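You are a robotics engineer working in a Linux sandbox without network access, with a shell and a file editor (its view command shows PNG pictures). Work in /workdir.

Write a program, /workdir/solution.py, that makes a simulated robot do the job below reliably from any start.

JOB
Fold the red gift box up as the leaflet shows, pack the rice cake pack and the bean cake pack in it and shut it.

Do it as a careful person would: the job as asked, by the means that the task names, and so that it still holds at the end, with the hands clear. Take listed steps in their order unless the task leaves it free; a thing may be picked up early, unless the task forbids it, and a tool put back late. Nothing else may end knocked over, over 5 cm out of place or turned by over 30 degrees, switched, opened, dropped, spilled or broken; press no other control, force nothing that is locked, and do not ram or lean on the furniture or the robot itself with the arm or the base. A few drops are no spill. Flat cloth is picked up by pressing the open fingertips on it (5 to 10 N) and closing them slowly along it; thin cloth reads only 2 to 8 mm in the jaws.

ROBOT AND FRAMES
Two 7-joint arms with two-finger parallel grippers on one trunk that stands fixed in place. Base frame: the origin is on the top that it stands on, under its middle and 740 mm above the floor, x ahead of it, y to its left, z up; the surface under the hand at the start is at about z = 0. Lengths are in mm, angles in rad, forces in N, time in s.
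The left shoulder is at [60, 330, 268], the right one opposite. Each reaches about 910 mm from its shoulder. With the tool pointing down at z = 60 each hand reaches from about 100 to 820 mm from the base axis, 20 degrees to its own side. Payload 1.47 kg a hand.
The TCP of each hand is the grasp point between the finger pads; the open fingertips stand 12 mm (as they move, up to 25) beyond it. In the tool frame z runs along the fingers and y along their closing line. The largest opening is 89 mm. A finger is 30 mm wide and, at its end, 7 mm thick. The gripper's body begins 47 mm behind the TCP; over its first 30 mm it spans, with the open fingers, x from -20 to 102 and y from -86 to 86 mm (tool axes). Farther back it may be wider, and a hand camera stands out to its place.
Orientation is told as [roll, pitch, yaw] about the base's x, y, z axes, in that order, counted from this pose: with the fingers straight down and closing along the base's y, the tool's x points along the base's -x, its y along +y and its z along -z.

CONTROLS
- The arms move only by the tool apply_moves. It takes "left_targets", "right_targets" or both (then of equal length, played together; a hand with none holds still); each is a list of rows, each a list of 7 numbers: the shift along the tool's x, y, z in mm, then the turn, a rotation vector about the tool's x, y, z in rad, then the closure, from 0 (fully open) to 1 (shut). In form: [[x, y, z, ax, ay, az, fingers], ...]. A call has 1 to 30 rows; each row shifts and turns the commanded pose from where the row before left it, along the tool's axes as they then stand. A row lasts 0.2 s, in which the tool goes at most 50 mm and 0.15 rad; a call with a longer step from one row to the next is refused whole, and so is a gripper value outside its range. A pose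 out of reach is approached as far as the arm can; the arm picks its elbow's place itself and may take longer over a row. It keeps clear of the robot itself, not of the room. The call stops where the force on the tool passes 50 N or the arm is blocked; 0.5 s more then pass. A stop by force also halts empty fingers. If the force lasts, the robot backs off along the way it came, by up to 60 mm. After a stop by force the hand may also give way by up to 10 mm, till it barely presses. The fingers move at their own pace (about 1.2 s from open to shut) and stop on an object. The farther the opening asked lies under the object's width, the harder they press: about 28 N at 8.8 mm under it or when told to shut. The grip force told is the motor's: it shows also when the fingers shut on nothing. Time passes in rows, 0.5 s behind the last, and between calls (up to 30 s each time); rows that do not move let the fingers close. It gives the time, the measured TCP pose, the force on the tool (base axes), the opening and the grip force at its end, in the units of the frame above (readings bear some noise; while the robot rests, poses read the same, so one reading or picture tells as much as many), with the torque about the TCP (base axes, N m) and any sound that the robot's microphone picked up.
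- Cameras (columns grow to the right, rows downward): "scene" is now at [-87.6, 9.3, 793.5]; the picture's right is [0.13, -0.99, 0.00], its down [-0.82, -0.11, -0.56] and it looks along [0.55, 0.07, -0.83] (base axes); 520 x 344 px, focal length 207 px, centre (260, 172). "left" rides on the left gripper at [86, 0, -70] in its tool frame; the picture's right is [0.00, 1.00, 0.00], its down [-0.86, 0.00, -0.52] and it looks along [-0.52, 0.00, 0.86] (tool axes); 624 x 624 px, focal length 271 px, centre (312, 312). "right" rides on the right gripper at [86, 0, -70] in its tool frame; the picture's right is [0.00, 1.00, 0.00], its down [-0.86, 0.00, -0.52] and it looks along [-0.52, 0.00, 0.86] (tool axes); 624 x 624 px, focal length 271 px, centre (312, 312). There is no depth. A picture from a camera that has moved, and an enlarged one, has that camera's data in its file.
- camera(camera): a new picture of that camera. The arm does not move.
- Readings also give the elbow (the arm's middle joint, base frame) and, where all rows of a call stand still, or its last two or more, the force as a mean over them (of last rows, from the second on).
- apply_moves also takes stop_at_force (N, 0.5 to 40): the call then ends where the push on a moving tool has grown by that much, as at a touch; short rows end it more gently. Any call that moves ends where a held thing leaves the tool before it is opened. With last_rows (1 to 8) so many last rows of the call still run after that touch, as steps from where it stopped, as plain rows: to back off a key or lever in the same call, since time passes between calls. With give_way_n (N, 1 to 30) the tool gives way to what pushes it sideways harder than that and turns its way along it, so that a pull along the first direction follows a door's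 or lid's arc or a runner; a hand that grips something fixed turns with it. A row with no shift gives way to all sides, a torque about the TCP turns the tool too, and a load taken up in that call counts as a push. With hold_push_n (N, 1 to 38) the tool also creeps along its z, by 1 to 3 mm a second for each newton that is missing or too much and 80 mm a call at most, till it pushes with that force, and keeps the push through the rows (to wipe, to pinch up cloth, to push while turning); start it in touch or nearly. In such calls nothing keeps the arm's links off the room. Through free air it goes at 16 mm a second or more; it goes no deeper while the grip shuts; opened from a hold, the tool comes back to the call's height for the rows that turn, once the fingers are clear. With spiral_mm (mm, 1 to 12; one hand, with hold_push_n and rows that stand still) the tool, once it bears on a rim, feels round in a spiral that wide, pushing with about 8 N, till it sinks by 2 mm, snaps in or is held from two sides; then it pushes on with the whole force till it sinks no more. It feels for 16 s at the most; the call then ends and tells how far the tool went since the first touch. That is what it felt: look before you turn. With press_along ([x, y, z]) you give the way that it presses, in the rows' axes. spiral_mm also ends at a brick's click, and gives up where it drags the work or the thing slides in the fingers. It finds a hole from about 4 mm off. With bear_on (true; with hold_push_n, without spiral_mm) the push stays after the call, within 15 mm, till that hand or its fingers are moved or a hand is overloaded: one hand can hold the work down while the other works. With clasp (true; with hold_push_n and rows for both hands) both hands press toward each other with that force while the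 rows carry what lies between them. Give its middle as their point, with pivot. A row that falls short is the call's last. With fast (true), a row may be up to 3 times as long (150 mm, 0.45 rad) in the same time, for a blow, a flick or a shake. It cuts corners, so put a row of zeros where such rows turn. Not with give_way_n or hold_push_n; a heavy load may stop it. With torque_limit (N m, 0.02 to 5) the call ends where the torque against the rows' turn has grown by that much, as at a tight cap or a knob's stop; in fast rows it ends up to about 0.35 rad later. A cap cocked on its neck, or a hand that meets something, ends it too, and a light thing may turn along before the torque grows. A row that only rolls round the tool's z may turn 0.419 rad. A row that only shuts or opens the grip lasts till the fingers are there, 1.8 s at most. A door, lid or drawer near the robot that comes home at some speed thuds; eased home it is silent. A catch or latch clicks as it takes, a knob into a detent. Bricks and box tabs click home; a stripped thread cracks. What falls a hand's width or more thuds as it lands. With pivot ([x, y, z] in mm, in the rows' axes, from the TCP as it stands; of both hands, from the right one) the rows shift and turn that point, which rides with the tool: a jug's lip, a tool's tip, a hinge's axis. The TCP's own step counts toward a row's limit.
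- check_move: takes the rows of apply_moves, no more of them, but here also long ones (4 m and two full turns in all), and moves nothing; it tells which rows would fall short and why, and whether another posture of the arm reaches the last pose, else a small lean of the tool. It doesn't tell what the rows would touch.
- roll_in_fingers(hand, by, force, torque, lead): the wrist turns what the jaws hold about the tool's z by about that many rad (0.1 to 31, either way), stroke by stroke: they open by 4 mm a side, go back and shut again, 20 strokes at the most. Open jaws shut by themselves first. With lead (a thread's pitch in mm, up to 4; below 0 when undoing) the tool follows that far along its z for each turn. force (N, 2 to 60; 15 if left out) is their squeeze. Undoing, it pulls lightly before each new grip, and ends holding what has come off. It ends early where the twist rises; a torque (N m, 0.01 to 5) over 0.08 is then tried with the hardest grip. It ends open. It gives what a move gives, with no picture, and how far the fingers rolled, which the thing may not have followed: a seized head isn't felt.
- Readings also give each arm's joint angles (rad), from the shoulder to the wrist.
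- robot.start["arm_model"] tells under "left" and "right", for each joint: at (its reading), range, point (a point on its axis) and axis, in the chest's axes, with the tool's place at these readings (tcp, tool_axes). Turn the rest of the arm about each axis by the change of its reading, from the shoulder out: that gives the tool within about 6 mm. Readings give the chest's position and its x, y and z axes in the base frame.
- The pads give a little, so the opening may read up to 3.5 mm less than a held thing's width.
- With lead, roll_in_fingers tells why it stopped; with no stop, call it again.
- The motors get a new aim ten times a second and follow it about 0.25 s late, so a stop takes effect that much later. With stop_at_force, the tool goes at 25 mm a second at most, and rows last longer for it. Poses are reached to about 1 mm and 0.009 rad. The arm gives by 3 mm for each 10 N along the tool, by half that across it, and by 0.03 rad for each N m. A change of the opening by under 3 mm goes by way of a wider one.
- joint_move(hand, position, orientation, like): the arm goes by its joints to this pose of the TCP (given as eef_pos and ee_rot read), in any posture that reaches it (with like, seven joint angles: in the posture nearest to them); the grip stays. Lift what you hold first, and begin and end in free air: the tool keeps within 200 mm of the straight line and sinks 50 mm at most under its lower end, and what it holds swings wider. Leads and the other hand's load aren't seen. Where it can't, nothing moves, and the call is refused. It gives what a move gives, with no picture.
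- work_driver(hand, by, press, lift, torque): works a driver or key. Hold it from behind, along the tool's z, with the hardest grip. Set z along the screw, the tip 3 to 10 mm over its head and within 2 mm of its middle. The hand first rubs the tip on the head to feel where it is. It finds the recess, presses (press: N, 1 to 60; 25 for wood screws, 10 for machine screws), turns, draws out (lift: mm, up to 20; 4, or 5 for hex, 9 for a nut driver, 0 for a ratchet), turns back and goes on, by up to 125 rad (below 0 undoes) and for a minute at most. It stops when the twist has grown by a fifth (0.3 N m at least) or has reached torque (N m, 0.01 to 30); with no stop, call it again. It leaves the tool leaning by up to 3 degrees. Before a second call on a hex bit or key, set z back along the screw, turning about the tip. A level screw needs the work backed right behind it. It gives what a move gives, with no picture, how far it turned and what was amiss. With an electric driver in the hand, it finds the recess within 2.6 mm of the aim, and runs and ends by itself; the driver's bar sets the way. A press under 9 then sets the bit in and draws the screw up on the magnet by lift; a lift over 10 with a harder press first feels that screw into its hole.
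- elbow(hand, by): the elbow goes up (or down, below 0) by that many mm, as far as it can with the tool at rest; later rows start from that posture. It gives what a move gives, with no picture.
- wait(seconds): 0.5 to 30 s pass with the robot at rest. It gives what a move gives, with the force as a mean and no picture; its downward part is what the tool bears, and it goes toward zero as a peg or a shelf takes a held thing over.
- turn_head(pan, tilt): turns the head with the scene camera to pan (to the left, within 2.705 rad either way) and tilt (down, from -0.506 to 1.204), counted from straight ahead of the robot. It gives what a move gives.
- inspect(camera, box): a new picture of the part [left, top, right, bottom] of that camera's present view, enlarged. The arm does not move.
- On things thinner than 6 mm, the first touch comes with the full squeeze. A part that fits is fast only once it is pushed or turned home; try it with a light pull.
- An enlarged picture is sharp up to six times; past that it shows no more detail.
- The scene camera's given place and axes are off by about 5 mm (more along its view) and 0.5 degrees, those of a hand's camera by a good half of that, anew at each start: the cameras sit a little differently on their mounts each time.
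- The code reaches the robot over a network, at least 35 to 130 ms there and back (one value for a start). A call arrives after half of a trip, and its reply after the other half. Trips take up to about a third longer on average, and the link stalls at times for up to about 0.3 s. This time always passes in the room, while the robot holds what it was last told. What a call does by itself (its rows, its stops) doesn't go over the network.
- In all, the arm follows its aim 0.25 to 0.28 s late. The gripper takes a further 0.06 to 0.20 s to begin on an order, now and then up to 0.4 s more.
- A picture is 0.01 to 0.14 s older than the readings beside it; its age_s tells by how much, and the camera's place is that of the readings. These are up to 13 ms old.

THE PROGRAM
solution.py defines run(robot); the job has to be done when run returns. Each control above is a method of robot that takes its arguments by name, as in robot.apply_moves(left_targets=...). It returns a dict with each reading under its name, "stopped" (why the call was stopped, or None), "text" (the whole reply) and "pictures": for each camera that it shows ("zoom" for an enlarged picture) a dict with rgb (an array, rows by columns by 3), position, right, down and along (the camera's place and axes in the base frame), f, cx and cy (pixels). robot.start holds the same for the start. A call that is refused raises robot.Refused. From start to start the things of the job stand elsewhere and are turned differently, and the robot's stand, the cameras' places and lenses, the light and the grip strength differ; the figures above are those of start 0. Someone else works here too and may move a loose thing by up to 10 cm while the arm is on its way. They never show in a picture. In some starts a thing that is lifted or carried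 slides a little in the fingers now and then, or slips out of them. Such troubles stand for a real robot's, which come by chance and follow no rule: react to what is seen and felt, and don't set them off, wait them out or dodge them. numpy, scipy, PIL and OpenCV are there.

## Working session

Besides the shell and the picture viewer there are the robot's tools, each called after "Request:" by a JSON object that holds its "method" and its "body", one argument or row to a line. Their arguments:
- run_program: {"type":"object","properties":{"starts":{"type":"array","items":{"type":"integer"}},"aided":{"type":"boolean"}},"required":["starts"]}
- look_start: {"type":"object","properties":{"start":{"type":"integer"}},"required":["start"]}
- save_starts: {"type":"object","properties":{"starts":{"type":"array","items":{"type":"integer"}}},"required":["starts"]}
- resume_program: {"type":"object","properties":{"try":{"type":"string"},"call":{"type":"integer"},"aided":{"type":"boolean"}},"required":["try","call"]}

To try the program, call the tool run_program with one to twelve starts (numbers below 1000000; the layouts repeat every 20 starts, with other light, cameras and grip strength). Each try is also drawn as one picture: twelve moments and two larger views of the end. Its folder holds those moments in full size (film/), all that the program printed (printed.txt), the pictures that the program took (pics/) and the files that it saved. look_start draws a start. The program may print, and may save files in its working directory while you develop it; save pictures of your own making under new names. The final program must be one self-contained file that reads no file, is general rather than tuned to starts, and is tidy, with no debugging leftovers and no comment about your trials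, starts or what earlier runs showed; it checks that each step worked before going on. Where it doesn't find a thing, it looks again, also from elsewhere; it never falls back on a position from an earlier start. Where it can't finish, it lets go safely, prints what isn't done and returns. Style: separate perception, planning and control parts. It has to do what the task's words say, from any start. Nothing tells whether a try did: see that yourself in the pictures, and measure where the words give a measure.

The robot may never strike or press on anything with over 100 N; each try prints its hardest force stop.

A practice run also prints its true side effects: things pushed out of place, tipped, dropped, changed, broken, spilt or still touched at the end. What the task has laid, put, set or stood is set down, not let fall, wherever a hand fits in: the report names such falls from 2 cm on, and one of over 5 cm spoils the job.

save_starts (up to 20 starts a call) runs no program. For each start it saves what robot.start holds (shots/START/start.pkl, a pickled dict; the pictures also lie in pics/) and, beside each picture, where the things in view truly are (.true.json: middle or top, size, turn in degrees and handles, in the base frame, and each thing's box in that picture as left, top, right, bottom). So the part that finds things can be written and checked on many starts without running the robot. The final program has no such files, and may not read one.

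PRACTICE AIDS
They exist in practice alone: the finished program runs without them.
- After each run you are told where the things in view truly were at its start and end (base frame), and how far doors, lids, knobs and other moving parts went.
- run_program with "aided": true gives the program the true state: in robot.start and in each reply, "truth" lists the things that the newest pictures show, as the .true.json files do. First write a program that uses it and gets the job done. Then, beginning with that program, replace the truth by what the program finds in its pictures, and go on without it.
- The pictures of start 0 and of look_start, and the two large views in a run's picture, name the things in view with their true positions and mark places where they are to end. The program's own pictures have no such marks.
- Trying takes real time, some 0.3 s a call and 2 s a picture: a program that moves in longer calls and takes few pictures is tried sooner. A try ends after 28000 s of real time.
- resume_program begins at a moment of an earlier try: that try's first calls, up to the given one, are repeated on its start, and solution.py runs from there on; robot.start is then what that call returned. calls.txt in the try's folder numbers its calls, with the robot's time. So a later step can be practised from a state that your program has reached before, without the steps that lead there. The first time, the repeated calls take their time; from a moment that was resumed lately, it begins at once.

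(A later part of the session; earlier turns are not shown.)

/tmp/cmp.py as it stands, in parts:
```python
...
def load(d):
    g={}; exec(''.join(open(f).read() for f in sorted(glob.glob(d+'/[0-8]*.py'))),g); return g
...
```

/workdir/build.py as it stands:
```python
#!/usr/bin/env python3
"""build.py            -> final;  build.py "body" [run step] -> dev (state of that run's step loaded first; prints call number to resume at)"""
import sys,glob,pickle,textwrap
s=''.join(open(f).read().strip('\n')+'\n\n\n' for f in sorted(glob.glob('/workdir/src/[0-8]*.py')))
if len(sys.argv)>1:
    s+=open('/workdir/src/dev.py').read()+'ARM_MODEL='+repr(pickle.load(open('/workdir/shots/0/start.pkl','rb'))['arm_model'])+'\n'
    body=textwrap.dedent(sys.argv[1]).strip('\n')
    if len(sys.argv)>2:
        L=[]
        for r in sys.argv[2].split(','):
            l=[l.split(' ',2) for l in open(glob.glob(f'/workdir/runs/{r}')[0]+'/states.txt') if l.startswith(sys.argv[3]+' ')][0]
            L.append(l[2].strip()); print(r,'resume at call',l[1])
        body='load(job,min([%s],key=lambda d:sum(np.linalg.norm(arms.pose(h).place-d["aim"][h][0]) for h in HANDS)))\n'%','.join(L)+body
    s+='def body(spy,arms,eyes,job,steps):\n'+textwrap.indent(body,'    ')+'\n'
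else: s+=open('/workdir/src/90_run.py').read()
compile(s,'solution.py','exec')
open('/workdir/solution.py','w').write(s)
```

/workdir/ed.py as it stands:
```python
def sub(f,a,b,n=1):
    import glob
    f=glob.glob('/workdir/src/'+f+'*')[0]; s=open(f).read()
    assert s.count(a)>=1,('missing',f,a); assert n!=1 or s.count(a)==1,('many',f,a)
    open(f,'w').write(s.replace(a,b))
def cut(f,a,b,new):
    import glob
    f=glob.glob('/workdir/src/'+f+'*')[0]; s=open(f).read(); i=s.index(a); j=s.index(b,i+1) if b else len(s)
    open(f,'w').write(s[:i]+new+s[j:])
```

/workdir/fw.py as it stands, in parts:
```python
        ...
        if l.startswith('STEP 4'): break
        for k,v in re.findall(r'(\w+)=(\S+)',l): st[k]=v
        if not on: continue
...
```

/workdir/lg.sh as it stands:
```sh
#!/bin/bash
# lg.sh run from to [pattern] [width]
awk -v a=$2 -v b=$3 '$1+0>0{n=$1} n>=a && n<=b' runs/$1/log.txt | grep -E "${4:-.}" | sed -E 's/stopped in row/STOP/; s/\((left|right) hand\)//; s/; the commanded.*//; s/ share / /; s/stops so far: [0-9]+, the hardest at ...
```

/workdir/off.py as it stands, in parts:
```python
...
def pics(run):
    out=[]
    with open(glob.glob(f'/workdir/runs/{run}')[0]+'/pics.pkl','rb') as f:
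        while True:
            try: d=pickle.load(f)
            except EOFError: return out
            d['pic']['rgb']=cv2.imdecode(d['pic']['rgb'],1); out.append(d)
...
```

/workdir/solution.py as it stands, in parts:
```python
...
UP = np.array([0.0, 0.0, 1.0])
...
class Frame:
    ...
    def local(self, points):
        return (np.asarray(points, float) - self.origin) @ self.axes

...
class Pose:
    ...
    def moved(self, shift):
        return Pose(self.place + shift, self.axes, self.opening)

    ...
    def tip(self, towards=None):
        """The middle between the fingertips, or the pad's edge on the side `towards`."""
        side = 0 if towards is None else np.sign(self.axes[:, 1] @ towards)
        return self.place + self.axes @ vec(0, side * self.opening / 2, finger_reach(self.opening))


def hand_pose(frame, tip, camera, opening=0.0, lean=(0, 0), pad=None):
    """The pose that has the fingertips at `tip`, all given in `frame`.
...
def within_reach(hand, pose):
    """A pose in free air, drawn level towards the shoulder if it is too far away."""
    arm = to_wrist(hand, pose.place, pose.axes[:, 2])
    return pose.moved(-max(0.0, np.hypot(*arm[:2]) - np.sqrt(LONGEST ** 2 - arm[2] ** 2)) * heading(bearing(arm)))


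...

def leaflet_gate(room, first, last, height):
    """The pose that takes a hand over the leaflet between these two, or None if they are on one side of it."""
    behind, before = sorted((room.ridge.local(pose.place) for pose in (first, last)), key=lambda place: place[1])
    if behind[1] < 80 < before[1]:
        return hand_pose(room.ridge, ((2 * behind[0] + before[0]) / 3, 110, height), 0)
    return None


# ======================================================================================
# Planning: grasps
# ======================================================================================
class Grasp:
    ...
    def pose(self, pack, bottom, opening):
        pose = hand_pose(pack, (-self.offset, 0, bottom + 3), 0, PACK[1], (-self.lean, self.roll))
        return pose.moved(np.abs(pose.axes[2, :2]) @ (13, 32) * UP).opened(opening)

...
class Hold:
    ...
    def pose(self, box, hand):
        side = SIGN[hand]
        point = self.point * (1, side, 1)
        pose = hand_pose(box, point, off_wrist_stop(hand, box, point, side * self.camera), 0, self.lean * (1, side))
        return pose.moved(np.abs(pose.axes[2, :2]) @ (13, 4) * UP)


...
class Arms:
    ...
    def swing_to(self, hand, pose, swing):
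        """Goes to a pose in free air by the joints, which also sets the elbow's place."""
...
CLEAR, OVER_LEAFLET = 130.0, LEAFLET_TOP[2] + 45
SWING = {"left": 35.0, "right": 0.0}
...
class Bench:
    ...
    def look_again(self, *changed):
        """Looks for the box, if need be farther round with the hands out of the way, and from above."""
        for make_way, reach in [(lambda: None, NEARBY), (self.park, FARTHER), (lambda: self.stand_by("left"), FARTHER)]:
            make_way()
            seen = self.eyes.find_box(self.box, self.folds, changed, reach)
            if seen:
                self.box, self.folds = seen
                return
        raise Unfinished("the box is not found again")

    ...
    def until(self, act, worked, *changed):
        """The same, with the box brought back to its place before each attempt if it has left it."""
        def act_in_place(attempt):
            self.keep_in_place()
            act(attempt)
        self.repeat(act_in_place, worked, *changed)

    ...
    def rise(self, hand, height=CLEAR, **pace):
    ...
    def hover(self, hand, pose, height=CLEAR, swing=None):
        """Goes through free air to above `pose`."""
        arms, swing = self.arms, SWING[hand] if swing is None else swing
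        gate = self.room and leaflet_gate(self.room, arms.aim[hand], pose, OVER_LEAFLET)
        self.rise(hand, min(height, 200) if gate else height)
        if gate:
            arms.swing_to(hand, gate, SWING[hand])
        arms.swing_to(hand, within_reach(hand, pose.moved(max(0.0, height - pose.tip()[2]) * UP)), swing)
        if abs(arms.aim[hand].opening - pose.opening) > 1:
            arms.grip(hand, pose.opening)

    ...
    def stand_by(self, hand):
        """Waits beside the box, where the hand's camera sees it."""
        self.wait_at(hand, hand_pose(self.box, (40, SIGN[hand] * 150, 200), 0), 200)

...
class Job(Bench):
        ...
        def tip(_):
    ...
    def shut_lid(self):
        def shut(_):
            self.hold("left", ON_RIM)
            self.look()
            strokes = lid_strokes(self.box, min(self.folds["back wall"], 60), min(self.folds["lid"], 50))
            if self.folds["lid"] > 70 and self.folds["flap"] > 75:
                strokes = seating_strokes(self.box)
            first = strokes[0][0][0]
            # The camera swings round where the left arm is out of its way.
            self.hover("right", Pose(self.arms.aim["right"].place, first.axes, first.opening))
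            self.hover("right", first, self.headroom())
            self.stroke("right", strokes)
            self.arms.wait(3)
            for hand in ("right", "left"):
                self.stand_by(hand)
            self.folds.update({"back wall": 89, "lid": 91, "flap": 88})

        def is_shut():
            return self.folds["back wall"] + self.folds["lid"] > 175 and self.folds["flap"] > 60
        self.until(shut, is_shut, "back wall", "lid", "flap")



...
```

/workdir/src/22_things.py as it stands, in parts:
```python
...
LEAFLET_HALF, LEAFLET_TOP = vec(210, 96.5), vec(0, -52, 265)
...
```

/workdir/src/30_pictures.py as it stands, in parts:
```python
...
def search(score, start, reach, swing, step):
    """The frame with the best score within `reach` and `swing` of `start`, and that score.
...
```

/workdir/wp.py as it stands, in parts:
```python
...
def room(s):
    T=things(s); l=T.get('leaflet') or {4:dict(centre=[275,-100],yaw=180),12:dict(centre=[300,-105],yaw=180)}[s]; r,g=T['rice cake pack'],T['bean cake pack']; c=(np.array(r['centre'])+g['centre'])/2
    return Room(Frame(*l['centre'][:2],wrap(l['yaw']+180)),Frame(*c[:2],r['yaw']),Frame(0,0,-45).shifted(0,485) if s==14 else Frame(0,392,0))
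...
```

```bash
cd /workdir; ./lg.sh 068_start174 596 622 . 230 | grep -v " camera\| inspect"; echo; K=1 ./lg.sh 068_start219 510 514 . 170; echo; K=1 ./lg.sh 068_start150 461 465 . 170; echo; grep -c REFUSED runs/068_*/log.txt | tr '\n' ' '; grep -h -o "hardest press of base, trunk or arm so far: [0-9]* N[^;]\{0,40\}" runs/068_*/log.txt | sort | uniq -c
```

```text
596 698 joint_move R 350,-142,275 w59 F0,0,0 o0 e4 c134u leaflet=234,-246,133,y131,t0
597 699 joint_move R 300,-289,334 w59 F0,0,0 o0 e0 c100w 
598 701 hover R 300,-289,334 w0 F0,1,0 o0 e0 c100w 
599 703 joint_move L 370,219,242 w0 F0,0,0 o0 e-6 
600 704 joint_move L 390,118,196 w0 F0,0,-1 o0 e-10 
601 706 joint_move L 401,68,174 w0 F0,0,0 o0 e-5 
602 706 joint_move L 414,34,162 w0 F0,0,1 o0 e10 
603 708 joint_move L 410,18,151 w0 F-1,-1,0 o-1 e30 
604 709 hover L 410,18,151 w59 F0,0,1 o0 e30 
PACK bean left err 3,6,-0 sure 1.00
STEP 7 605 shutting the lid
606 711 joint_move R 388,-138,224 w0 F0,-1,0 o0 e0 c134u 
607 712 rise L 410,17,218 w59 F0,1,0 o0 e29 
REFUSED joint_move it found no way there; nothing moved [462.3494602367988, 21.309060767394584, 217.65405314528073]
608 714 hover L 416,17,218 w59 F-1,0,0 o0 e28  STOP 2 : the force on the tool changed by as much as was asked (hand on the other arm)
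TROUBLE a move was cut short: STOP 2 : the force on the tool changed by as much as was asked (hand on the other arm)
LOOK err 1.7,0.1,0.1 back wall 35/37 lid 4/0 flap 47/49 0.74 
612 718 rise L 416,18,220 w59 F0,1,0 o0 e28 
REFUSED joint_move it found no way there; nothing moved [466.13074767005776, 21.098597518021975, 219.15290888149093]
613 720 hover L 465,24,220 w59 F0,0,0 o-1 e32 
614 722 joint_move L 515,24,219 w59 F0,0,1 o0 e50 
615 723 hover L 516,24,218 w0 F0,0,1 o0 e50 
LOOK err 1.2,0.5,0.1  0.66 
619 725 hold L 516,26,90 w0 F1,0,1 o0 e50 
620 726 hold L 516,24,80 w0 F1,-2,3 o0 e50 
621 727 press L 516,24,80 w0 F0,0,9 o0 e50 
622 728 press L 516,24,80 w0 F0,0,12 o0 e50 

510 605 pick_up L 761,28,39 w59 F0,0,1 o1 e0 
511 608 pick_up L 761,27,38 w48 F0,-1,2 o0 e0 
512 610 rise L 762,26,104 w40 F0,0,1 o0 e0 rice=766,23,17,y151,t0 STOP 7 : the held thing left the tool
TROUBLE a move was cut short: STOP 7 : the held thing left the tool
513 613 rise L 760,27,219 w40 F0,1,-1 o0 e0 
LOOK err 0.0,-1.5,0.3  0.58 

461 552 pick_up L 778,119,37 w59 F-1,0,0 o0 e-1 
462 554 pick_up L 778,119,37 w48 F1,0,0 o0 e-1 rice=783,120,17,y1,t0
463 556 rise L 776,120,102 w40 F1,0,0 o0 e-1 rice=783,119,17,y3,t0 STOP 7 : the held thing left the tool
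TROUBLE a move was cut short: STOP 7 : the held thing left the tool
464 559 rise L 775,122,222 w40 F1,0,-1 o-1 e-1 
LOOK err 0.3,-0.6,-0.2  0.66 

runs/068_start141/log.txt:0 runs/068_start150/log.txt:0 runs/068_start151/log.txt:0 runs/068_start152/log.txt:0 runs/068_start155/log.txt:0 runs/068_start156/log.txt:0 runs/068_start157/log.txt:0 runs/068_start158/log.txt:0 runs/068_start174/log.txt:2 runs/068_start219/log.txt:0 
```

```bash
cd /workdir && cat > nm.py <<'E'
"""nm.py 068 -> near misses: things that change, or forces, during free-air moves"""
import sys,re,glob
for r in sorted(glob.glob(f'runs/{sys.argv[1]}_*/log.txt')):
    st={}; out=[]; cmin=999; err=(0,0); share=(1,0); fmax=(0,0); n=0
    for l in open(r):
        f=l.split()
        if l.startswith('LOOK err'):
            e=[abs(float(x)) for x in f[2].split(',')]; err=max(err,(round(max(e[:2]),1),n)); share=min(share,(float(re.search(r'share (\S+)',l).group(1)),n))
        if not f[0].isdigit(): continue
        n=int(f[0]); free=len(f)>3 and f[2] in('joint_move','hover')
        for k,v in re.findall(r'(\w+)=(\S+)',l):
            x=[int(t) for t in re.findall(r'-?\d+',v)]
            if free and k in st and max(abs(a-b) for a,b in zip(x,st[k]))>2: out.append(f'{n}{f[3]}:{k} {st[k]}>{x}'.replace(', ',','))
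            st[k]=x
        m=re.search(r' F(-?\d+),(-?\d+),(-?\d+)',l)
        if m:
            F=sum(int(x)**2 for x in m.groups())**.5; fmax=max(fmax,(round(F),n))
            if free and F>4: out.append(f'{n}:F{F:.0f}')
        m=re.search(r' c(\d+)[ufw]',l)
        if m: cmin=min(cmin,int(m.group(1)))
    print(r.split('start')[1][:-8],'ridge',cmin,'err',err,'share',share,'F',fmax,*out)
E
python3 nm.py 068
```

```text
141 ridge 62 err (2.0, 404) share (0.56, 398) F (33, 291) 473L:rice [631,221,92,-56,0]>[518,205,91,-66,0] 474L:rice [518,205,91,-66,0]>[462,196,90,-74,0] 475L:rice [462,196,90,-74,0]>[406,188,89,-85,0] 502L:bean [713,277,92,-55,0]>[559,233,91,-65,1] 503L:bean [559,233,91,-65,1]>[483,210,90,-72,0] 504L:bean [483,210,90,-72,0]>[407,188,88,-85,0]
150 ridge 65 err (1.2, 331) share (0.53, 193) F (35, 277) 486L:rice [783,118,90,4,0]>[607,153,89,-43,4] 487L:rice [607,153,89,-43,4]>[519,171,89,-64,3] 488L:rice [519,171,89,-64,3]>[475,180,89,-75,2] 489L:rice [475,180,89,-75,2]>[431,188,89,-87,0] 516L:bean [782,220,90,0,0]>[609,198,88,-42,3] 517L:bean [609,198,88,-42,3]>[521,188,88,-63,2] 518L:bean [521,188,88,-63,2]>[476,183,87,-74,2] 519L:bean [476,183,87,-74,2]>[431,179,86,-87,0]
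151 ridge 88 err (1.5, 115) share (0.52, 195) F (33, 288) 472L:rice [701,122,91,134,0]>[434,139,88,83,0] 500L:bean [629,50,92,135,0]>[434,146,88,84,0]
152 ridge 98 err (1.5, 391) share (0.53, 46) F (34, 279) 465L:rice [736,51,90,152,0]>[444,172,88,88,1] 493L:bean [689,-37,89,152,0]>[444,177,89,89,0]
155 ridge 85 err (1.5, 387) share (0.57, 405) F (33, 294) 483L:rice [828,100,83,131,0]>[731,119,85,112,7] 484L:rice [731,119,85,112,7]>[635,139,87,99,10] 485L:rice [635,139,87,99,10]>[538,159,87,92,7] 486L:rice [538,159,87,92,7]>[489,168,89,90,4] 487L:rice [489,168,89,90,4]>[442,179,88,89,0] 514L:bean [756,34,90,131,0]>[599,107,90,108,3] 515L:bean [599,107,90,108,3]>[519,143,89,99,2] 516L:bean [519,143,89,99,2]>[479,162,89,95,1] 517L:bean [479,162,89,95,1]>[440,179,89,89,0]
156 ridge 94 err (1.6, 429) share (0.5, 407) F (34, 298) 480L:rice [642,48,90,3,0]>[434,179,86,-89,0] 508L:bean [637,147,93,3,0]>[435,178,90,-89,0]
157 ridge 67 err (1.9, 398) share (0.55, 48) F (34, 277) 467L:rice [742,249,93,128,0]>[438,154,88,86,0] 495L:bean [663,188,92,128,0]>[440,160,89,86,0]
158 ridge 85 err (1.3, 117) share (0.49, 45) F (33, 274) 468L:rice [721,129,92,138,0]>[575,154,90,121,1] 469L:rice [575,154,90,121,1]>[501,167,89,110,1] 470L:rice [501,167,89,110,1]>[464,172,89,102,1] 471L:rice [464,172,89,102,1]>[427,179,88,92,0] 498L:bean [654,54,92,138,0]>[541,121,91,120,1] 499L:bean [541,121,91,120,1]>[484,153,90,109,0] 500L:bean [484,153,90,109,0]>[457,169,91,101,0] 501L:bean [457,169,91,101,0]>[428,184,89,92,0]
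174 ridge 83 err (1.7, 608) share (0.51, 456) F (34, 331) 541R:rice [738,-263,86,-142,0]>[574,-122,88,-128,1] 542R:rice [574,-122,88,-128,1]>[410,19,90,-116,1] 555R:leaflet [222,-256,133,133,0]>[226,-252,133,133,0] 582R:bean [800,-340,84,-141,0]>[604,-162,86,-127,1] 583R:bean [604,-162,86,-127,1]>[410,17,88,-116,0] 596R:leaflet [226,-252,133,133,0]>[234,-246,133,131,0]
219 ridge 97 err (1.9, 439) share (0.49, 40) F (34, 323) 535L:rice [766,23,88,151,0]>[587,108,89,120,3] 536L:rice [587,108,89,120,3]>[497,151,89,109,2] 537L:rice [497,151,89,109,2]>[408,193,89,96,0] 566L:bean [723,-64,87,154,0]>[614,13,313,-174,20] 567L:bean [614,13,313,-174,20]>[563,59,257,144,17] 568L:bean [563,59,257,144,17]>[511,105,201,129,13] 569L:bean [511,105,201,129,13]>[459,150,145,115,8] 570L:bean [459,150,145,115,8]>[407,194,88,96,0]
```

```bash
cd /workdir && grep -E " c(6[0-9]|7[0-9])[ufw]" runs/068_*/log.txt | cut -c10-130; K=1 ./lg.sh 068_start219 556 571 . 130 | grep -v "camera\|inspect"; export OMP_NUM_THREADS=1; python3 - <<'E'
import pickle,numpy as np
with open('/workdir/runs/068_start219/pics.pkl','rb') as f:
    while True:
        try: d=pickle.load(f)
        except EOFError: break
        if d['n'] in (560,561,562,571): print(d['n'],np.degrees(d['reading']['left_joint angles']).round())
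E
```

```text
start141/log.txt:2 3 joint_move R 401,-130,328 w89 F-1,0,1 o0 e2 c62w 
start150/log.txt:6 11 joint_move R 395,-153,328 w89 F0,0,0 o0 e4 c65w 
start157/log.txt:5 12 joint_move R 381,-149,328 w89 F0,-1,0 o0 e4 c67w 
556 660 joint_move L 461,216,335 w0 F-1,0,-1 o0 e0 
557 662 joint_move L 593,12,334 w0 F0,0,0 o0 e29 
558 664 joint_move L 652,-25,222 w0 F0,0,0 o0 e12 
559 665 joint_move L 710,-61,110 w0 F0,0,0 o0 e0 
560 667 hover L 710,-61,110 w59 F0,0,0 o0 e0 
561 668 close_in L 710,-62,82 w59 F0,0,1 o0 e0 
PACK bean left err 2,1,-0 sure 0.84
563 671 pick_up L 717,-62,37 w59 F1,0,1 o0 e0 
564 672 pick_up L 717,-62,37 w48 F0,1,0 o0 e0 bean=723,-64,17,y154,t0
565 674 rise L 718,-61,108 w48 F0,0,-1 o-1 e0 bean=723,-64,87,y154,t0
566 676 joint_move L 615,13,335 w48 F0,0,-1 o0 e35 bean=614,13,313,y-174,t20
567 678 joint_move L 563,60,279 w48 F0,0,0 o0 e3 bean=563,59,257,y144,t17
568 680 joint_move L 511,108,222 w48 F0,0,0 o0 e0 bean=511,105,201,y129,t13
569 681 joint_move L 459,154,166 w48 F0,0,-1 o0 e6 bean=459,150,145,y115,t8
570 682 joint_move L 407,200,108 w48 F0,0,-2 o0 e30 bean=407,194,88,y96,t0
LOOK err 0.6,-1.2,0.2  0.61 
562 [32. 54. -0. 66. -2. 39.  6.]
571 [ 81. -31. -73. 153. -19.  32. -59.]
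```

```bash
cd /workdir && export OMP_NUM_THREADS=1 OPENBLAS_NUM_THREADS=1 && cat src/22_things.py && python3 - <<'E'
from ed import *
cut('45','def leaflet_gate',None,'''def leaflet_gate(room, first, last, height):
    """The pose that takes a hand round or over the leaflet between these two, or None if they are on one side of it."""
    poses = sorted((first, last), key=lambda pose: room.ridge.local(pose.place)[1])
    behind, before = (room.ridge.local(pose.place) for pose in poses)
    if not behind[1] < 80 < before[1]:
        return None
    if behind[0] > LEAFLET_TOP[0] + 110:
        return poses[0].moved(room.ridge.axes @ V * (140 - behind[1]))
    return hand_pose(room.ridge, ((2 * behind[0] + before[0]) / 3, 110, height), 0)
''')
cut('70','        gate = self.room and leaflet_gate','        if abs(arms.aim[hand].opening - pose.opening) > 1:','''        above = within_reach(hand, pose.moved(max(0.0, height - pose.tip()[2]) * UP))
        self.rise(hand, height)
        gate = self.room and leaflet_gate(self.room, arms.aim[hand], above, OVER_LEAFLET)
        if gate:
            arms.swing_to(hand, gate, SWING[hand])
        arms.swing_to(hand, above, swing)
''')
sub('70','''        self.until(shut, is_shut,''','''        self.stand_by("left")
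        self.until(shut, is_shut,''')
E
./build.py && awk 'length>120' solution.py
```

```text
# ======================================================================================
# The things: packs, board and leaflet
# ======================================================================================

CAKES, PACK = ("rice", "bean"), vec(100, 48, 18)
BOARD_HALF, BOARD_TOP = vec(85, 110), 8.0
LEAFLET_HALF, LEAFLET_TOP = vec(210, 96.5), vec(0, -52, 265)


class Room:
    """The packs' board, the table's left edge, and the leaflet, which stands right of the box and leans away."""

    def __init__(self, leaflet, board, edge):
        self.leaflet, self.board, self.edge = leaflet, board, edge
        self.ridge = leaflet.shifted(*LEAFLET_TOP[:2])

    def from_board(self, points):
        return self.board.distance(BOARD_HALF, points)

    def from_leaflet(self, points):
        return self.leaflet.distance(LEAFLET_HALF, points)

    def from_ridge(self, points):
        return self.ridge.distance(LEAFLET_HALF * (1, 0), points)
```

```bash
cd /workdir && export OMP_NUM_THREADS=1 OPENBLAS_NUM_THREADS=1 && sed -i 's/LEAFLET_TOP\[0\] + 110/LEAFLET_HALF[0] + 110/' src/45_reach.py && cat t9.py | head -20 && cat src/47_grasp.py
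```

```text
from off import *
import glob
def state(r,i): return eval([l.split(' ',2)[2] for l in open(f'runs/{r}/states.txt') if l.startswith(f'{i} ')][0])
def room_of(r,i=1): return Room(*[Frame(*f) for f in state(r,i)['room']])
if __name__=='__main__':
    print(np.round(state('055_start33',1)['room']),np.round(state('055_start33',1)['place']))
    print(np.round(state('055_start34',1)['room']),[np.round(state('055_start34',i)['box']) for i in range(1,8)])
# ======================================================================================
# Planning: grasps
# ======================================================================================

class Grasp:
    """How a hand holds a pack, whose frame points away from the robot.

    offset: how far short of the pack's middle. lean, roll: how far the hand leans back and to the left.
    """

    def __init__(self, hand, offset, lean, roll):
        self.hand, self.offset, self.lean, self.roll = hand, offset, lean, roll

    def pose(self, pack, bottom, opening):
        pose = hand_pose(pack, (-self.offset, 0, bottom + 3), 0, PACK[1], (-self.lean, self.roll))
        return pose.moved(np.abs(pose.axes[2, :2]) @ (13, 32) * UP).opened(opening)

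    def place_in(self, box):
        """The pack's place: well behind the flap's way, and so that a leaning hand clears the side."""
        return box.shifted(-9, 0, -90 * SIGN[self.hand]).shifted(0.7 * self.offset, 0)


def facing_away(hand, pack):
    outward = bearing(pack.origin - SHOULDERS[hand])
    return Frame(*pack.origin[:2], outward + wrap(pack.yaw - outward, 180))


def plan_grasp(pack, bottom, room, spare=0.0):
    """The most upright and central grasp within reach, or None."""
    def cost(grasp):
        pose = grasp.pose(facing_away(grasp.hand, pack), bottom, PACK[1])
        if not can_reach(grasp.hand, pose, room, spare):
            return np.inf
        clearance = over_ridge(grasp.hand, pose.place, pose.axes[:, 2], room)
        strain = max(0.0, stretch(grasp.hand, pose) - 615) + 3 * max(0.0, WELL_OVER_RIDGE - clearance)
        return grasp.lean + grasp.offset + 3 * abs(grasp.roll) + strain + 40 * (grasp.hand == "right")
    best = min((Grasp(hand, offset, lean, roll) for hand in HANDS for offset in (0, 10, 20)
                for lean in range(0, 41, 5) for roll in (0, 4, -4, 7, -7)), key=cost)
    return best if np.isfinite(cost(best)) else None


def pack_border(pack):
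    return pack.world(border(rectangle(PACK / 2), 12)[0])


def plan_tow(pack, bottom, room, others):
    """The least tow into reach: the hand, the pack's frame before and after, and the hand's pose on it; or None."""
    def towing(place):
        return dragging(place.shifted(0, 3), bottom + PACK[2], -90, 60, 43)

    def is_free(place):
        rim = pack_border(place)
        return (can_reach(hand, towing(place), room)
                and all(other.distance(PACK / 2, rim).min() > 10 for other in others)
                and (bottom == 0 or room.board.distance(BOARD_HALF + (-10, 15), rim).max() < 0))
    hand = min(HANDS, key=lambda hand: np.linalg.norm(pack.origin - SHOULDERS[hand]))
    across = bearing(SHOULDERS[hand] - pack.origin) - 90
    pack = Frame(*pack.origin[:2], across + wrap(pack.yaw - across, 180))
    for move in sorted(itertools.product((0, -15, 15), range(0, 161, 20), range(-75, 76, 15)), key=np.linalg.norm):
        goal = pack.shifted(*move)
        grasp = all(map(is_free, [pack] + pack.way_to(goal, 3))) and plan_grasp(goal, bottom, room, spare=10)
        if grasp and not grasp.roll:
            return hand, pack, goal, towing
    return None


def packing_order(packs, room):
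    """As the task names them, but of packs that must be towed the nearer one first."""
    def rank(name):
        return 0 if plan_grasp(packs[name], BOARD_TOP, room) else np.linalg.norm(packs[name].origin)
    return sorted(packs, key=rank)


def lets_lid_shut(box, pack):
    """Whether a pack lies inside the box, out of the way of the flap and the wings."""
    u, v, _ = box.local(pack_border(pack)).T
    return u.min() > -62 and u.max() < 30 and np.abs(v).max() < 76


def looking_at(hand, place):
    """A pose within reach from which the hand's camera sees this place."""
    way = (place.origin - SHOULDERS[hand])[:2]
    beyond = max(0.0, np.linalg.norm(way) - 600)
    return hand_pose(Frame(*place.origin[:2], bearing(way)), (-beyond, 0, 190), 0, WIDE, (-min(beyond / 5, 45), 0))
```

```bash
cd /workdir && ./build.py && awk 'length>120' solution.py; tail -14 solution.py
```

```text
def run(robot):
    job = Job(Arms(robot), Eyes(robot))
    names, actions = zip(*job.steps())
    for number, action in enumerate(actions):
        try:
            action()
        except Exception as failure:
            # Whatever has gone wrong, the hands must not stay on the work.
            with contextlib.suppress(robot.Refused):
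                job.back_off()
            print(f"Stopped: {failure}. Not done: {', '.join(names[number:])}.")
            return
    print("The box is folded, packed and shut.")
```

Request:
{"method": "run_program", "body": {
  "starts": [239,194,168,153,161,170,171,172,175,176,177,178]
}}

```text
start 239: the program ran to its end; ended at 761 s after 622 calls; force stops 0; side effects: none; picture: runs/069_start239/film.png
truly, at the start (base frame, mm): red gift box middle [472.0, 247.0, 2.0], turned 92.0 degrees; rice cake pack middle [767.0, 24.0, 17.0], turned 154.0 degrees; red gift box inside top [470.0, 247.0, 3.0], turned 92.0 degrees; bean cake pack middle [722.0, -66.0, 17.0], turned 154.0 degrees; red gift box right side middle [469.0, 365.0, 2.0], turned to -0.0 degrees (shut 90.0, open 0.0); red gift box back wall middle [377.0, 245.0, 2.0], turned to -0.0 degrees (shut 90.0, open 0.0); red gift box right back ear middle [378.0, 362.0, 2.0], turned to 0.0 degrees (shut 90.0, open 0.0); red gift box front wall middle [567.0, 250.0, 2.0], turned to -0.0 degrees (shut 90.0, open 0.0); red gift box right front ear middle [559.0, 367.0, 2.0], turned to -0.0 degrees (shut 90.0, open 0.0); red gift box wall top middle [600.0, 251.0, 2.0], turned to 0.0 degrees (shut 90.0, open 0.0); red gift box left side middle [475.0, 130.0, 2.0], turned to -0.0 degrees (shut 90.0, open 0.0); red gift box lid middle [288.0, 242.0, 2.0], turned to -0.0 degrees (shut 90.0, open 0.0); red gift box right lid wing middle [282.0, 346.0, 2.0], turned to 0.0 degrees (shut 90.0, open 0.0); red gift box inner wall middle [634.0, 252.0, 2.0], turned to 0.0 degrees (shut 90.0, open 0.0); red gift box left back ear middle [385.0, 128.0, 2.0], turned to 0.0 degrees (shut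 90.0, open 0.0); red gift box left front ear middle [565.0, 133.0, 2.0], turned to -0.0 degrees (shut 90.0, open 0.0)
truly, at the end (base frame, mm): red gift box middle [416.0, 196.0, 2.0], turned 97.0 degrees; red gift box right lid wing middle [403.0, 275.0, 41.0], turned to 93.1 degrees (shut 90.0, open 0.0); red gift box left lid wing middle [422.0, 115.0, 41.0], turned to 94.5 degrees (shut 90.0, open 0.0); red gift box left side middle [426.0, 109.0, 32.0], turned to 89.2 degrees (shut 90.0, open 0.0); red gift box right side middle [406.0, 282.0, 32.0], turned to 89.5 degrees (shut 90.0, open 0.0); leaflet middle [366.0, -73.0, 133.0], turned -173.0 degrees; red gift box left front ear middle [483.0, 146.0, 32.0], turned to 89.6 degrees (shut 90.0, open 0.0); red gift box wall top middle [477.0, 203.0, 63.0], turned to 88.7 degrees (shut 90.0, open 0.0); red gift box lid middle [409.0, 195.0, 63.0], turned to 91.8 degrees (shut 90.0, open 0.0); red gift box left back ear middle [362.0, 131.0, 32.0], turned to 89.5 degrees (shut 90.0, open 0.0); red gift box lid flap middle [468.0, 202.0, 37.0], turned to 88.0 degrees (shut 90.0, open 0.0); red gift box inner wall middle [473.0, 202.0, 33.0], turned to 90.6 degrees (shut 90.0, open 0.0); red gift box front wall middle [480.0, 203.0, 32.0], turned to 89.5 degrees (shut 90.0, open 0.0); red gift box back wall middle [351.0, 188.0, 32.0], turned to 87.9 degrees (shut 90.0, open 0.0); bamboo board middle [744.0, -21.0, 6.0], turned 154.0 degrees
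truly, parts that move: red gift box right side turns from 90 (shut) to 0 (open) degrees: -0 at the start, -0 to 138.6 on the way, 89.5 at the end; red gift box back wall turns from 90 (shut) to 0 (open) degrees: -0 at the start, -1 to 90.4 on the way, 87.9 at the end; red gift box right back ear turns from 90 (shut) to 0 (open) degrees: 0 at the start, -7.6 to 158.9 on the way, 89.5 at the end; red gift box front wall turns from 90 (shut) to 0 (open) degrees: -0 at the start, -0 to 90.8 on the way, 89.5 at the end; red gift box right front ear turns from 90 (shut) to 0 (open) degrees: -0 at the start, -7.6 to 161.3 on the way, 89.6 at the end; red gift box wall top turns from 90 (shut) to 0 (open) degrees: 0 at the start, 0 to 90.7 on the way, 88.7 at the end; red gift box left side turns from 90 (shut) to 0 (open) degrees: -0 at the start, -0 to 136.5 on the way, 89.2 at the end; red gift box lid turns from 90 (shut) to 0 (open) degrees: -0 at the start, -0.1 to 91.8 on the way, 91.8 at the end
The box is folded, packed and shut.

start 194: the program ran to its end; ended at 775 s after 644 calls; force stops 0; side effects: none; picture: runs/069_start194/film.png
truly, at the start (base frame, mm): red gift box middle [429.0, -56.0, 2.0], turned 53.0 degrees; rice cake pack middle [738.0, -263.0, 17.0], turned -141.0 degrees; red gift box inside top [427.0, -55.0, 3.0], turned 53.0 degrees; bean cake pack middle [801.0, -340.0, 17.0], turned -141.0 degrees; red gift box right side middle [500.0, 37.0, 2.0], turned to -0.0 degrees (shut 90.0, open 0.0); red gift box right back ear middle [428.0, 92.0, 2.0], turned to 0.0 degrees (shut 90.0, open 0.0); red gift box back wall middle [354.0, 2.0, 2.0], turned to -0.0 degrees (shut 90.0, open 0.0); red gift box right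 front ear middle [572.0, -18.0, 2.0], turned to -0.0 degrees (shut 90.0, open 0.0); leaflet middle [222.0, -256.0, 133.0], turned 133.0 degrees; red gift box front wall middle [504.0, -113.0, 2.0], turned to -0.0 degrees (shut 90.0, open 0.0); red gift box wall top middle [531.0, -134.0, 2.0], turned to -0.0 degrees (shut 90.0, open 0.0); red gift box right lid wing middle [343.0, 141.0, 2.0], turned to 0.0 degrees (shut 90.0, open 0.0); red gift box lid middle [283.0, 57.0, 2.0], turned to -0.0 degrees (shut 90.0, open 0.0); red gift box inner wall middle [557.0, -154.0, 2.0], turned to -0.0 degrees (shut 90.0, open 0.0); red gift box left side middle [358.0, -149.0, 2.0], turned to -0.0 degrees (shut 90.0, open 0.0); red gift box left back ear middle [286.0, -94.0, 2.0], turned to 0.0 degrees (shut 90.0, open 0.0)
truly, at the end (base frame, mm): red gift box middle [417.0, 19.0, 2.0], turned 65.0 degrees; red gift box left lid wing middle [379.0, -53.0, 40.0], turned to 92.6 degrees (shut 90.0, open 0.0); red gift box right lid wing middle [448.0, 94.0, 41.0], turned to 93.1 degrees (shut 90.0, open 0.0); red gift box left side middle [380.0, -60.0, 32.0], turned to 89.3 degrees (shut 90.0, open 0.0); red gift box right side middle [454.0, 97.0, 32.0], turned to 89.6 degrees (shut 90.0, open 0.0); red gift box wall top middle [472.0, -7.0, 63.0], turned to 87.1 degrees (shut 90.0, open 0.0); red gift box lid middle [411.0, 22.0, 62.0], turned to 92.2 degrees (shut 90.0, open 0.0); leaflet middle [234.0, -246.0, 133.0], turned 131.0 degrees; red gift box left back ear middle [338.0, -7.0, 32.0], turned to 89.5 degrees (shut 90.0, open 0.0); red gift box lid flap middle [465.0, -4.0, 36.0], turned to 87.7 degrees (shut 90.0, open 0.0); red gift box inner wall middle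 [469.0, -6.0, 33.0], turned to 92.2 degrees (shut 90.0, open 0.0); red gift box front wall middle [475.0, -9.0, 32.0], turned to 89.5 degrees (shut 90.0, open 0.0); red gift box back wall middle [358.0, 46.0, 32.0], turned to 87.9 degrees (shut 90.0, open 0.0)
truly, parts that move: red gift box right side turns from 90 (shut) to 0 (open) degrees: -0 at the start, -0 to 136.6 on the way, 89.6 at the end; red gift box right back ear turns from 90 (shut) to 0 (open) degrees: 0 at the start, -3.9 to 162 on the way, 89.5 at the end; red gift box back wall turns from 90 (shut) to 0 (open) degrees: -0 at the start, -0.2 to 90.4 on the way, 87.9 at the end; red gift box right front ear turns from 90 (shut) to 0 (open) degrees: -0 at the start, -4 to 159.2 on the way, 89.6 at the end; red gift box front wall turns from 90 (shut) to 0 (open) degrees: -0 at the start, -0 to 91.1 on the way, 89.5 at the end; red gift box wall top turns from 90 (shut) to 0 (open) degrees: -0 at the start, -0 to 89.5 on the way, 87.1 at the end; red gift box right lid wing turns from 90 (shut) to 0 (open) degrees: 0 at the start, 0 to 163.4 on the way, 93.1 at the end; red gift box lid turns from 90 (shut) to 0 (open) degrees: -0 at the start, -0.1 to 92.2 on the way, 92.2 at the end
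The box is folded, packed and shut.

start 168: the program ran to its end; ended at 869 s after 697 calls; force stops 0; side effects: none; picture: runs/069_start168/film.png
truly, at the start (base frame, mm): red gift box middle [408.0, 144.0, 2.0], turned 99.0 degrees; rice cake pack middle [788.0, 95.0, 17.0], turned -113.0 degrees; red gift box inside top [407.0, 144.0, 3.0], turned 99.0 degrees; bean cake pack middle [880.0, 55.0, 17.0], turned -113.0 degrees; leaflet middle [365.0, -127.0, 133.0], turned -173.0 degrees; red gift box right front ear middle [479.0, 274.0, 2.0], turned to -0.0 degrees (shut 90.0, open 0.0); red gift box right side middle [390.0, 260.0, 2.0], turned to -0.0 degrees (shut 90.0, open 0.0); red gift box front wall middle [502.0, 160.0, 2.0], turned to -0.0 degrees (shut 90.0, open 0.0); red gift box wall top middle [535.0, 165.0, 2.0], turned to -0.0 degrees (shut 90.0, open 0.0); red gift box inner wall middle [568.0, 170.0, 2.0], turned to -0.0 degrees (shut 90.0, open 0.0); red gift box right back ear middle [301.0, 246.0, 2.0], turned to 0.0 degrees (shut 90.0, open 0.0); red gift box left back ear middle [338.0, 15.0, 2.0], turned to 0.0 degrees (shut 90.0, open 0.0); red gift box left side middle [427.0, 29.0, 2.0], turned to -0.0 degrees (shut 90.0, open 0.0); red gift box back wall middle [315.0, 129.0, 2.0], turned to -0.0 degrees (shut 90.0, open 0.0); red gift box left lid wing middle [240.0, 12.0, 2.0], turned to 0.0 degrees (shut 90.0, open 0.0); red gift box left front ear middle [516.0, 43.0, 2.0], turned to -0.0 degrees (shut 90.0, open 0.0)
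truly, at the end (base frame, mm): red gift box middle [422.0, 164.0, 2.0], turned 92.0 degrees; red gift box left lid wing middle [420.0, 83.0, 39.0], turned to 91.7 degrees (shut 90.0, open 0.0); red gift box right lid wing middle [415.0, 244.0, 39.0], turned to 94.4 degrees (shut 90.0, open 0.0); red gift box left side middle [425.0, 78.0, 32.0], turned to 89.5 degrees (shut 90.0, open 0.0); red gift box right side middle [420.0, 251.0, 32.0], turned to 89.8 degrees (shut 90.0, open 0.0); red gift box left front ear middle [485.0, 109.0, 32.0], turned to 89.6 degrees (shut 90.0, open 0.0); red gift box wall top middle [483.0, 166.0, 63.0], turned to 88.0 degrees (shut 90.0, open 0.0); leaflet middle [365.0, -127.0, 133.0], turned -173.0 degrees; red gift box lid middle [415.0, 164.0, 61.0], turned to 93.3 degrees (shut 90.0, open 0.0); red gift box left back ear middle [363.0, 105.0, 32.0], turned to 89.5 degrees (shut 90.0, open 0.0); red gift box lid flap middle [475.0, 166.0, 34.0], turned to 86.5 degrees (shut 90.0, open 0.0); red gift box inner wall middle [480.0, 166.0, 33.0], turned to 91.4 degrees (shut 90.0, open 0.0); red gift box front wall middle [487.0, 166.0, 32.0], turned to 89.5 degrees (shut 90.0, open 0.0); red gift box back wall middle [357.0, 162.0, 32.0], turned to 88.0 degrees (shut 90.0, open 0.0); bamboo board middle [834.0, 75.0, 6.0], turned -113.0 degrees
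truly, parts that move: red gift box right front ear turns from 90 (shut) to 0 (open) degrees: -0 at the start, -7 to 160.8 on the way, 89.6 at the end; red gift box right side turns from 90 (shut) to 0 (open) degrees: -0 at the start, -0 to 138.2 on the way, 89.8 at the end; red gift box front wall turns from 90 (shut) to 0 (open) degrees: -0 at the start, -0 to 91 on the way, 89.5 at the end; red gift box wall top turns from 90 (shut) to 0 (open) degrees: -0 at the start, -0 to 90.2 on the way, 88 at the end; red gift box inner wall turns from 90 (shut) to 0 (open) degrees: -0 at the start, -0 to 121.5 on the way, 91.4 at the end; red gift box right back ear turns from 90 (shut) to 0 (open) degrees: 0 at the start, -7 to 160.3 on the way, 89.5 at the end; red gift box left back ear turns from 90 (shut) to 0 (open) degrees: 0 at the start, -4.9 to 156.8 on the way, 89.5 at the end; red gift box left side turns from 90 (shut) to 0 (open) degrees: -0 at the start, -0 to 137.2 on the way, 89.5 at the end
The box is folded, packed and shut.

start 153: the simulator could not run this start; take another

start 161: the program ran to its end; ended at 740 s after 577 calls; force stops 0; side effects: none; picture: runs/069_start161/film.png
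truly, at the start (base frame, mm): red gift box middle [294.0, 168.0, 2.0], turned 95.0 degrees; rice cake pack middle [631.0, 221.0, 17.0], turned -56.0 degrees; red gift box inside top [292.0, 168.0, 3.0], turned 95.0 degrees; bean cake pack middle [713.0, 277.0, 17.0], turned -56.0 degrees; leaflet middle [283.0, -90.0, 133.0], turned -174.0 degrees; red gift box left front ear middle [394.0, 60.0, 2.0], turned to -0.0 degrees (shut 90.0, open 0.0); red gift box right front ear middle [374.0, 293.0, 2.0], turned to -0.0 degrees (shut 90.0, open 0.0); red gift box left side middle [304.0, 52.0, 2.0], turned to -0.0 degrees (shut 90.0, open 0.0); red gift box inner wall middle [455.0, 183.0, 2.0], turned to -0.0 degrees (shut 90.0, open 0.0); red gift box wall top middle [422.0, 180.0, 2.0], turned to -0.0 degrees (shut 90.0, open 0.0); red gift box front wall middle [388.0, 177.0, 2.0], turned to -0.0 degrees (shut 90.0, open 0.0); red gift box right side middle [284.0, 285.0, 2.0], turned to -0.0 degrees (shut 90.0, open 0.0); bamboo board middle [672.0, 249.0, 6.0], turned -56.0 degrees; red gift box left back ear middle [215.0, 44.0, 2.0], turned to 0.0 degrees (shut 90.0, open 0.0); red gift box right back ear middle [194.0, 277.0, 2.0], turned to 0.0 degrees (shut 90.0, open 0.0); red gift box back wall middle [200.0, 160.0, 2.0], turned to -0.0 degrees (shut 90.0, open 0.0)
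truly, at the end (base frame, mm): red gift box middle [414.0, 192.0, 2.0], turned 96.0 degrees; red gift box left lid wing middle [417.0, 112.0, 40.0], turned to 93.6 degrees (shut 90.0, open 0.0); red gift box right lid wing middle [401.0, 272.0, 40.0], turned to 93.4 degrees (shut 90.0, open 0.0); red gift box left side middle [422.0, 106.0, 32.0], turned to 89.4 degrees (shut 90.0, open 0.0); red gift box right side middle [405.0, 278.0, 32.0], turned to 89.7 degrees (shut 90.0, open 0.0); red gift box left front ear middle [480.0, 141.0, 32.0], turned to 89.6 degrees (shut 90.0, open 0.0); red gift box wall top middle [474.0, 198.0, 63.0], turned to 87.6 degrees (shut 90.0, open 0.0); red gift box lid middle [407.0, 192.0, 62.0], turned to 92.8 degrees (shut 90.0, open 0.0); red gift box left back ear middle [359.0, 129.0, 32.0], turned to 89.5 degrees (shut 90.0, open 0.0); red gift box lid flap middle [466.0, 197.0, 35.0], turned to 87.0 degrees (shut 90.0, open 0.0); red gift box inner wall middle [471.0, 198.0, 33.0], turned to 91.8 degrees (shut 90.0, open 0.0); red gift box front wall middle [478.0, 199.0, 32.0], turned to 89.5 degrees (shut 90.0, open 0.0); red gift box back wall middle [349.0, 186.0, 32.0], turned to 88.0 degrees (shut 90.0, open 0.0); leaflet middle [283.0, -90.0, 133.0], turned -174.0 degrees; bamboo board middle [672.0, 249.0, 6.0], turned -56.0 degrees
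truly, parts that move: red gift box left front ear turns from 90 (shut) to 0 (open) degrees: -0 at the start, -4.3 to 156.4 on the way, 89.6 at the end; red gift box right front ear turns from 90 (shut) to 0 (open) degrees: -0 at the start, -3.9 to 160 on the way, 89.6 at the end; red gift box left side turns from 90 (shut) to 0 (open) degrees: -0 at the start, -0 to 136.8 on the way, 89.4 at the end; red gift box inner wall turns from 90 (shut) to 0 (open) degrees: -0 at the start, -0 to 120.3 on the way, 91.8 at the end; red gift box wall top turns from 90 (shut) to 0 (open) degrees: -0 at the start, -0 to 89.9 on the way, 87.6 at the end; red gift box front wall turns from 90 (shut) to 0 (open) degrees: -0 at the start, -0 to 90.9 on the way, 89.5 at the end; red gift box right side turns from 90 (shut) to 0 (open) degrees: -0 at the start, -0 to 136.6 on the way, 89.7 at the end; red gift box left back ear turns from 90 (shut) to 0 (open) degrees: 0 at the start, -4.3 to 156.9 on the way, 89.5 at the end
The box is folded, packed and shut.

start 170: the program ran to its end; ended at 705 s after 558 calls; force stops 0; side effects: none; picture: runs/069_start170/film.png
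truly, at the start (base frame, mm): red gift box middle [384.0, 172.0, 2.0], turned 79.0 degrees; rice cake pack middle [783.0, 119.0, 17.0], turned 1.0 degrees; red gift box inside top [383.0, 173.0, 3.0], turned 79.0 degrees; bean cake pack middle [781.0, 219.0, 17.0], turned 1.0 degrees; leaflet middle [360.0, -83.0, 133.0], turned -180.0 degrees; red gift box left front ear middle [451.0, 41.0, 2.0], turned to -0.0 degrees (shut 90.0, open 0.0); red gift box left side middle [362.0, 57.0, 2.0], turned to -0.0 degrees (shut 90.0, open 0.0); red gift box right side middle [406.0, 287.0, 2.0], turned to -0.0 degrees (shut 90.0, open 0.0); red gift box left back ear middle [274.0, 74.0, 2.0], turned to 0.0 degrees (shut 90.0, open 0.0); red gift box right back ear middle [317.0, 304.0, 2.0], turned to 0.0 degrees (shut 90.0, open 0.0); red gift box right front ear middle [494.0, 271.0, 2.0], turned to -0.0 degrees (shut 90.0, open 0.0); red gift box front wall middle [477.0, 155.0, 2.0], turned to -0.0 degrees (shut 90.0, open 0.0); red gift box right lid wing middle [219.0, 309.0, 2.0], turned to 0.0 degrees (shut 90.0, open 0.0); red gift box wall top middle [511.0, 149.0, 2.0], turned to -0.0 degrees (shut 90.0, open 0.0); red gift box inner wall middle [543.0, 142.0, 2.0], turned to -0.0 degrees (shut 90.0, open 0.0); red gift box left lid wing middle [181.0, 105.0, 2.0], turned to 0.0 degrees (shut 90.0, open 0.0)
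truly, at the end (base frame, mm): red gift box middle [430.0, 187.0, 2.0], turned 94.0 degrees; red gift box left lid wing middle [432.0, 106.0, 40.0], turned to 93.0 degrees (shut 90.0, open 0.0); red gift box right lid wing middle [420.0, 267.0, 40.0], turned to 94.5 degrees (shut 90.0, open 0.0); red gift box left side middle [437.0, 101.0, 32.0], turned to 89.4 degrees (shut 90.0, open 0.0); red gift box right side middle [424.0, 274.0, 32.0], turned to 89.7 degrees (shut 90.0, open 0.0); red gift box left front ear middle [496.0, 135.0, 32.0], turned to 89.6 degrees (shut 90.0, open 0.0); leaflet middle [360.0, -84.0, 133.0], turned -180.0 degrees; red gift box wall top middle [491.0, 192.0, 63.0], turned to 88.0 degrees (shut 90.0, open 0.0); red gift box lid middle [423.0, 187.0, 62.0], turned to 92.7 degrees (shut 90.0, open 0.0); red gift box left back ear middle [374.0, 126.0, 32.0], turned to 89.5 degrees (shut 90.0, open 0.0); red gift box lid flap middle [483.0, 191.0, 35.0], turned to 87.2 degrees (shut 90.0, open 0.0); red gift box inner wall middle [488.0, 192.0, 33.0], turned to 91.3 degrees (shut 90.0, open 0.0); red gift box front wall middle [495.0, 192.0, 32.0], turned to 89.5 degrees (shut 90.0, open 0.0); red gift box back wall middle [365.0, 182.0, 32.0], turned to 88.0 degrees (shut 90.0, open 0.0); bamboo board middle [782.0, 169.0, 6.0], turned 1.0 degrees
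truly, parts that move: red gift box left front ear turns from 90 (shut) to 0 (open) degrees: -0 at the start, -4.7 to 156.5 on the way, 89.6 at the end; red gift box left side turns from 90 (shut) to 0 (open) degrees: -0 at the start, -0 to 137.1 on the way, 89.4 at the end; red gift box right side turns from 90 (shut) to 0 (open) degrees: -0 at the start, -0 to 137.8 on the way, 89.7 at the end; red gift box left back ear turns from 90 (shut) to 0 (open) degrees: 0 at the start, -4.7 to 155.9 on the way, 89.5 at the end; red gift box right back ear turns from 90 (shut) to 0 (open) degrees: 0 at the start, -6 to 162.3 on the way, 89.5 at the end; red gift box right front ear turns from 90 (shut) to 0 (open) degrees: -0 at the start, -6 to 160.6 on the way, 89.6 at the end; red gift box front wall turns from 90 (shut) to 0 (open) degrees: -0 at the start, -0 to 91.2 on the way, 89.5 at the end; red gift box right lid wing turns from 90 (shut) to 0 (open) degrees: 0 at the start, 0 to 164.5 on the way, 94.5 at the end
The box is folded, packed and shut.

start 171: the program ran to its end; ended at 736 s after 594 calls; force stops 0; side effects: none; picture: runs/069_start171/film.png
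truly, at the start (base frame, mm): red gift box middle [304.0, 176.0, 2.0], turned 103.0 degrees; rice cake pack middle [699.0, 120.0, 17.0], turned 135.0 degrees; red gift box inside top [302.0, 175.0, 3.0], turned 103.0 degrees; bean cake pack middle [628.0, 50.0, 17.0], turned 135.0 degrees; red gift box right front ear middle [365.0, 310.0, 2.0], turned to -0.0 degrees (shut 90.0, open 0.0); red gift box inner wall middle [462.0, 212.0, 2.0], turned to -0.0 degrees (shut 90.0, open 0.0); red gift box wall top middle [429.0, 205.0, 2.0], turned to -0.0 degrees (shut 90.0, open 0.0); bamboo board middle [664.0, 85.0, 6.0], turned 135.0 degrees; red gift box front wall middle [396.0, 197.0, 2.0], turned to -0.0 degrees (shut 90.0, open 0.0); red gift box left front ear middle [418.0, 82.0, 2.0], turned to -0.0 degrees (shut 90.0, open 0.0); red gift box right side middle [277.0, 290.0, 2.0], turned to -0.0 degrees (shut 90.0, open 0.0); leaflet middle [283.0, -121.0, 133.0], turned 174.0 degrees; red gift box left side middle [330.0, 61.0, 2.0], turned to -0.0 degrees (shut 90.0, open 0.0); racket charging dock middle [840.0, -230.0, 301.0], turned -90.0 degrees; red gift box right back ear middle [190.0, 269.0, 2.0], turned to 0.0 degrees (shut 90.0, open 0.0); red gift box back wall middle [211.0, 154.0, 2.0], turned to -0.0 degrees (shut 90.0, open 0.0)
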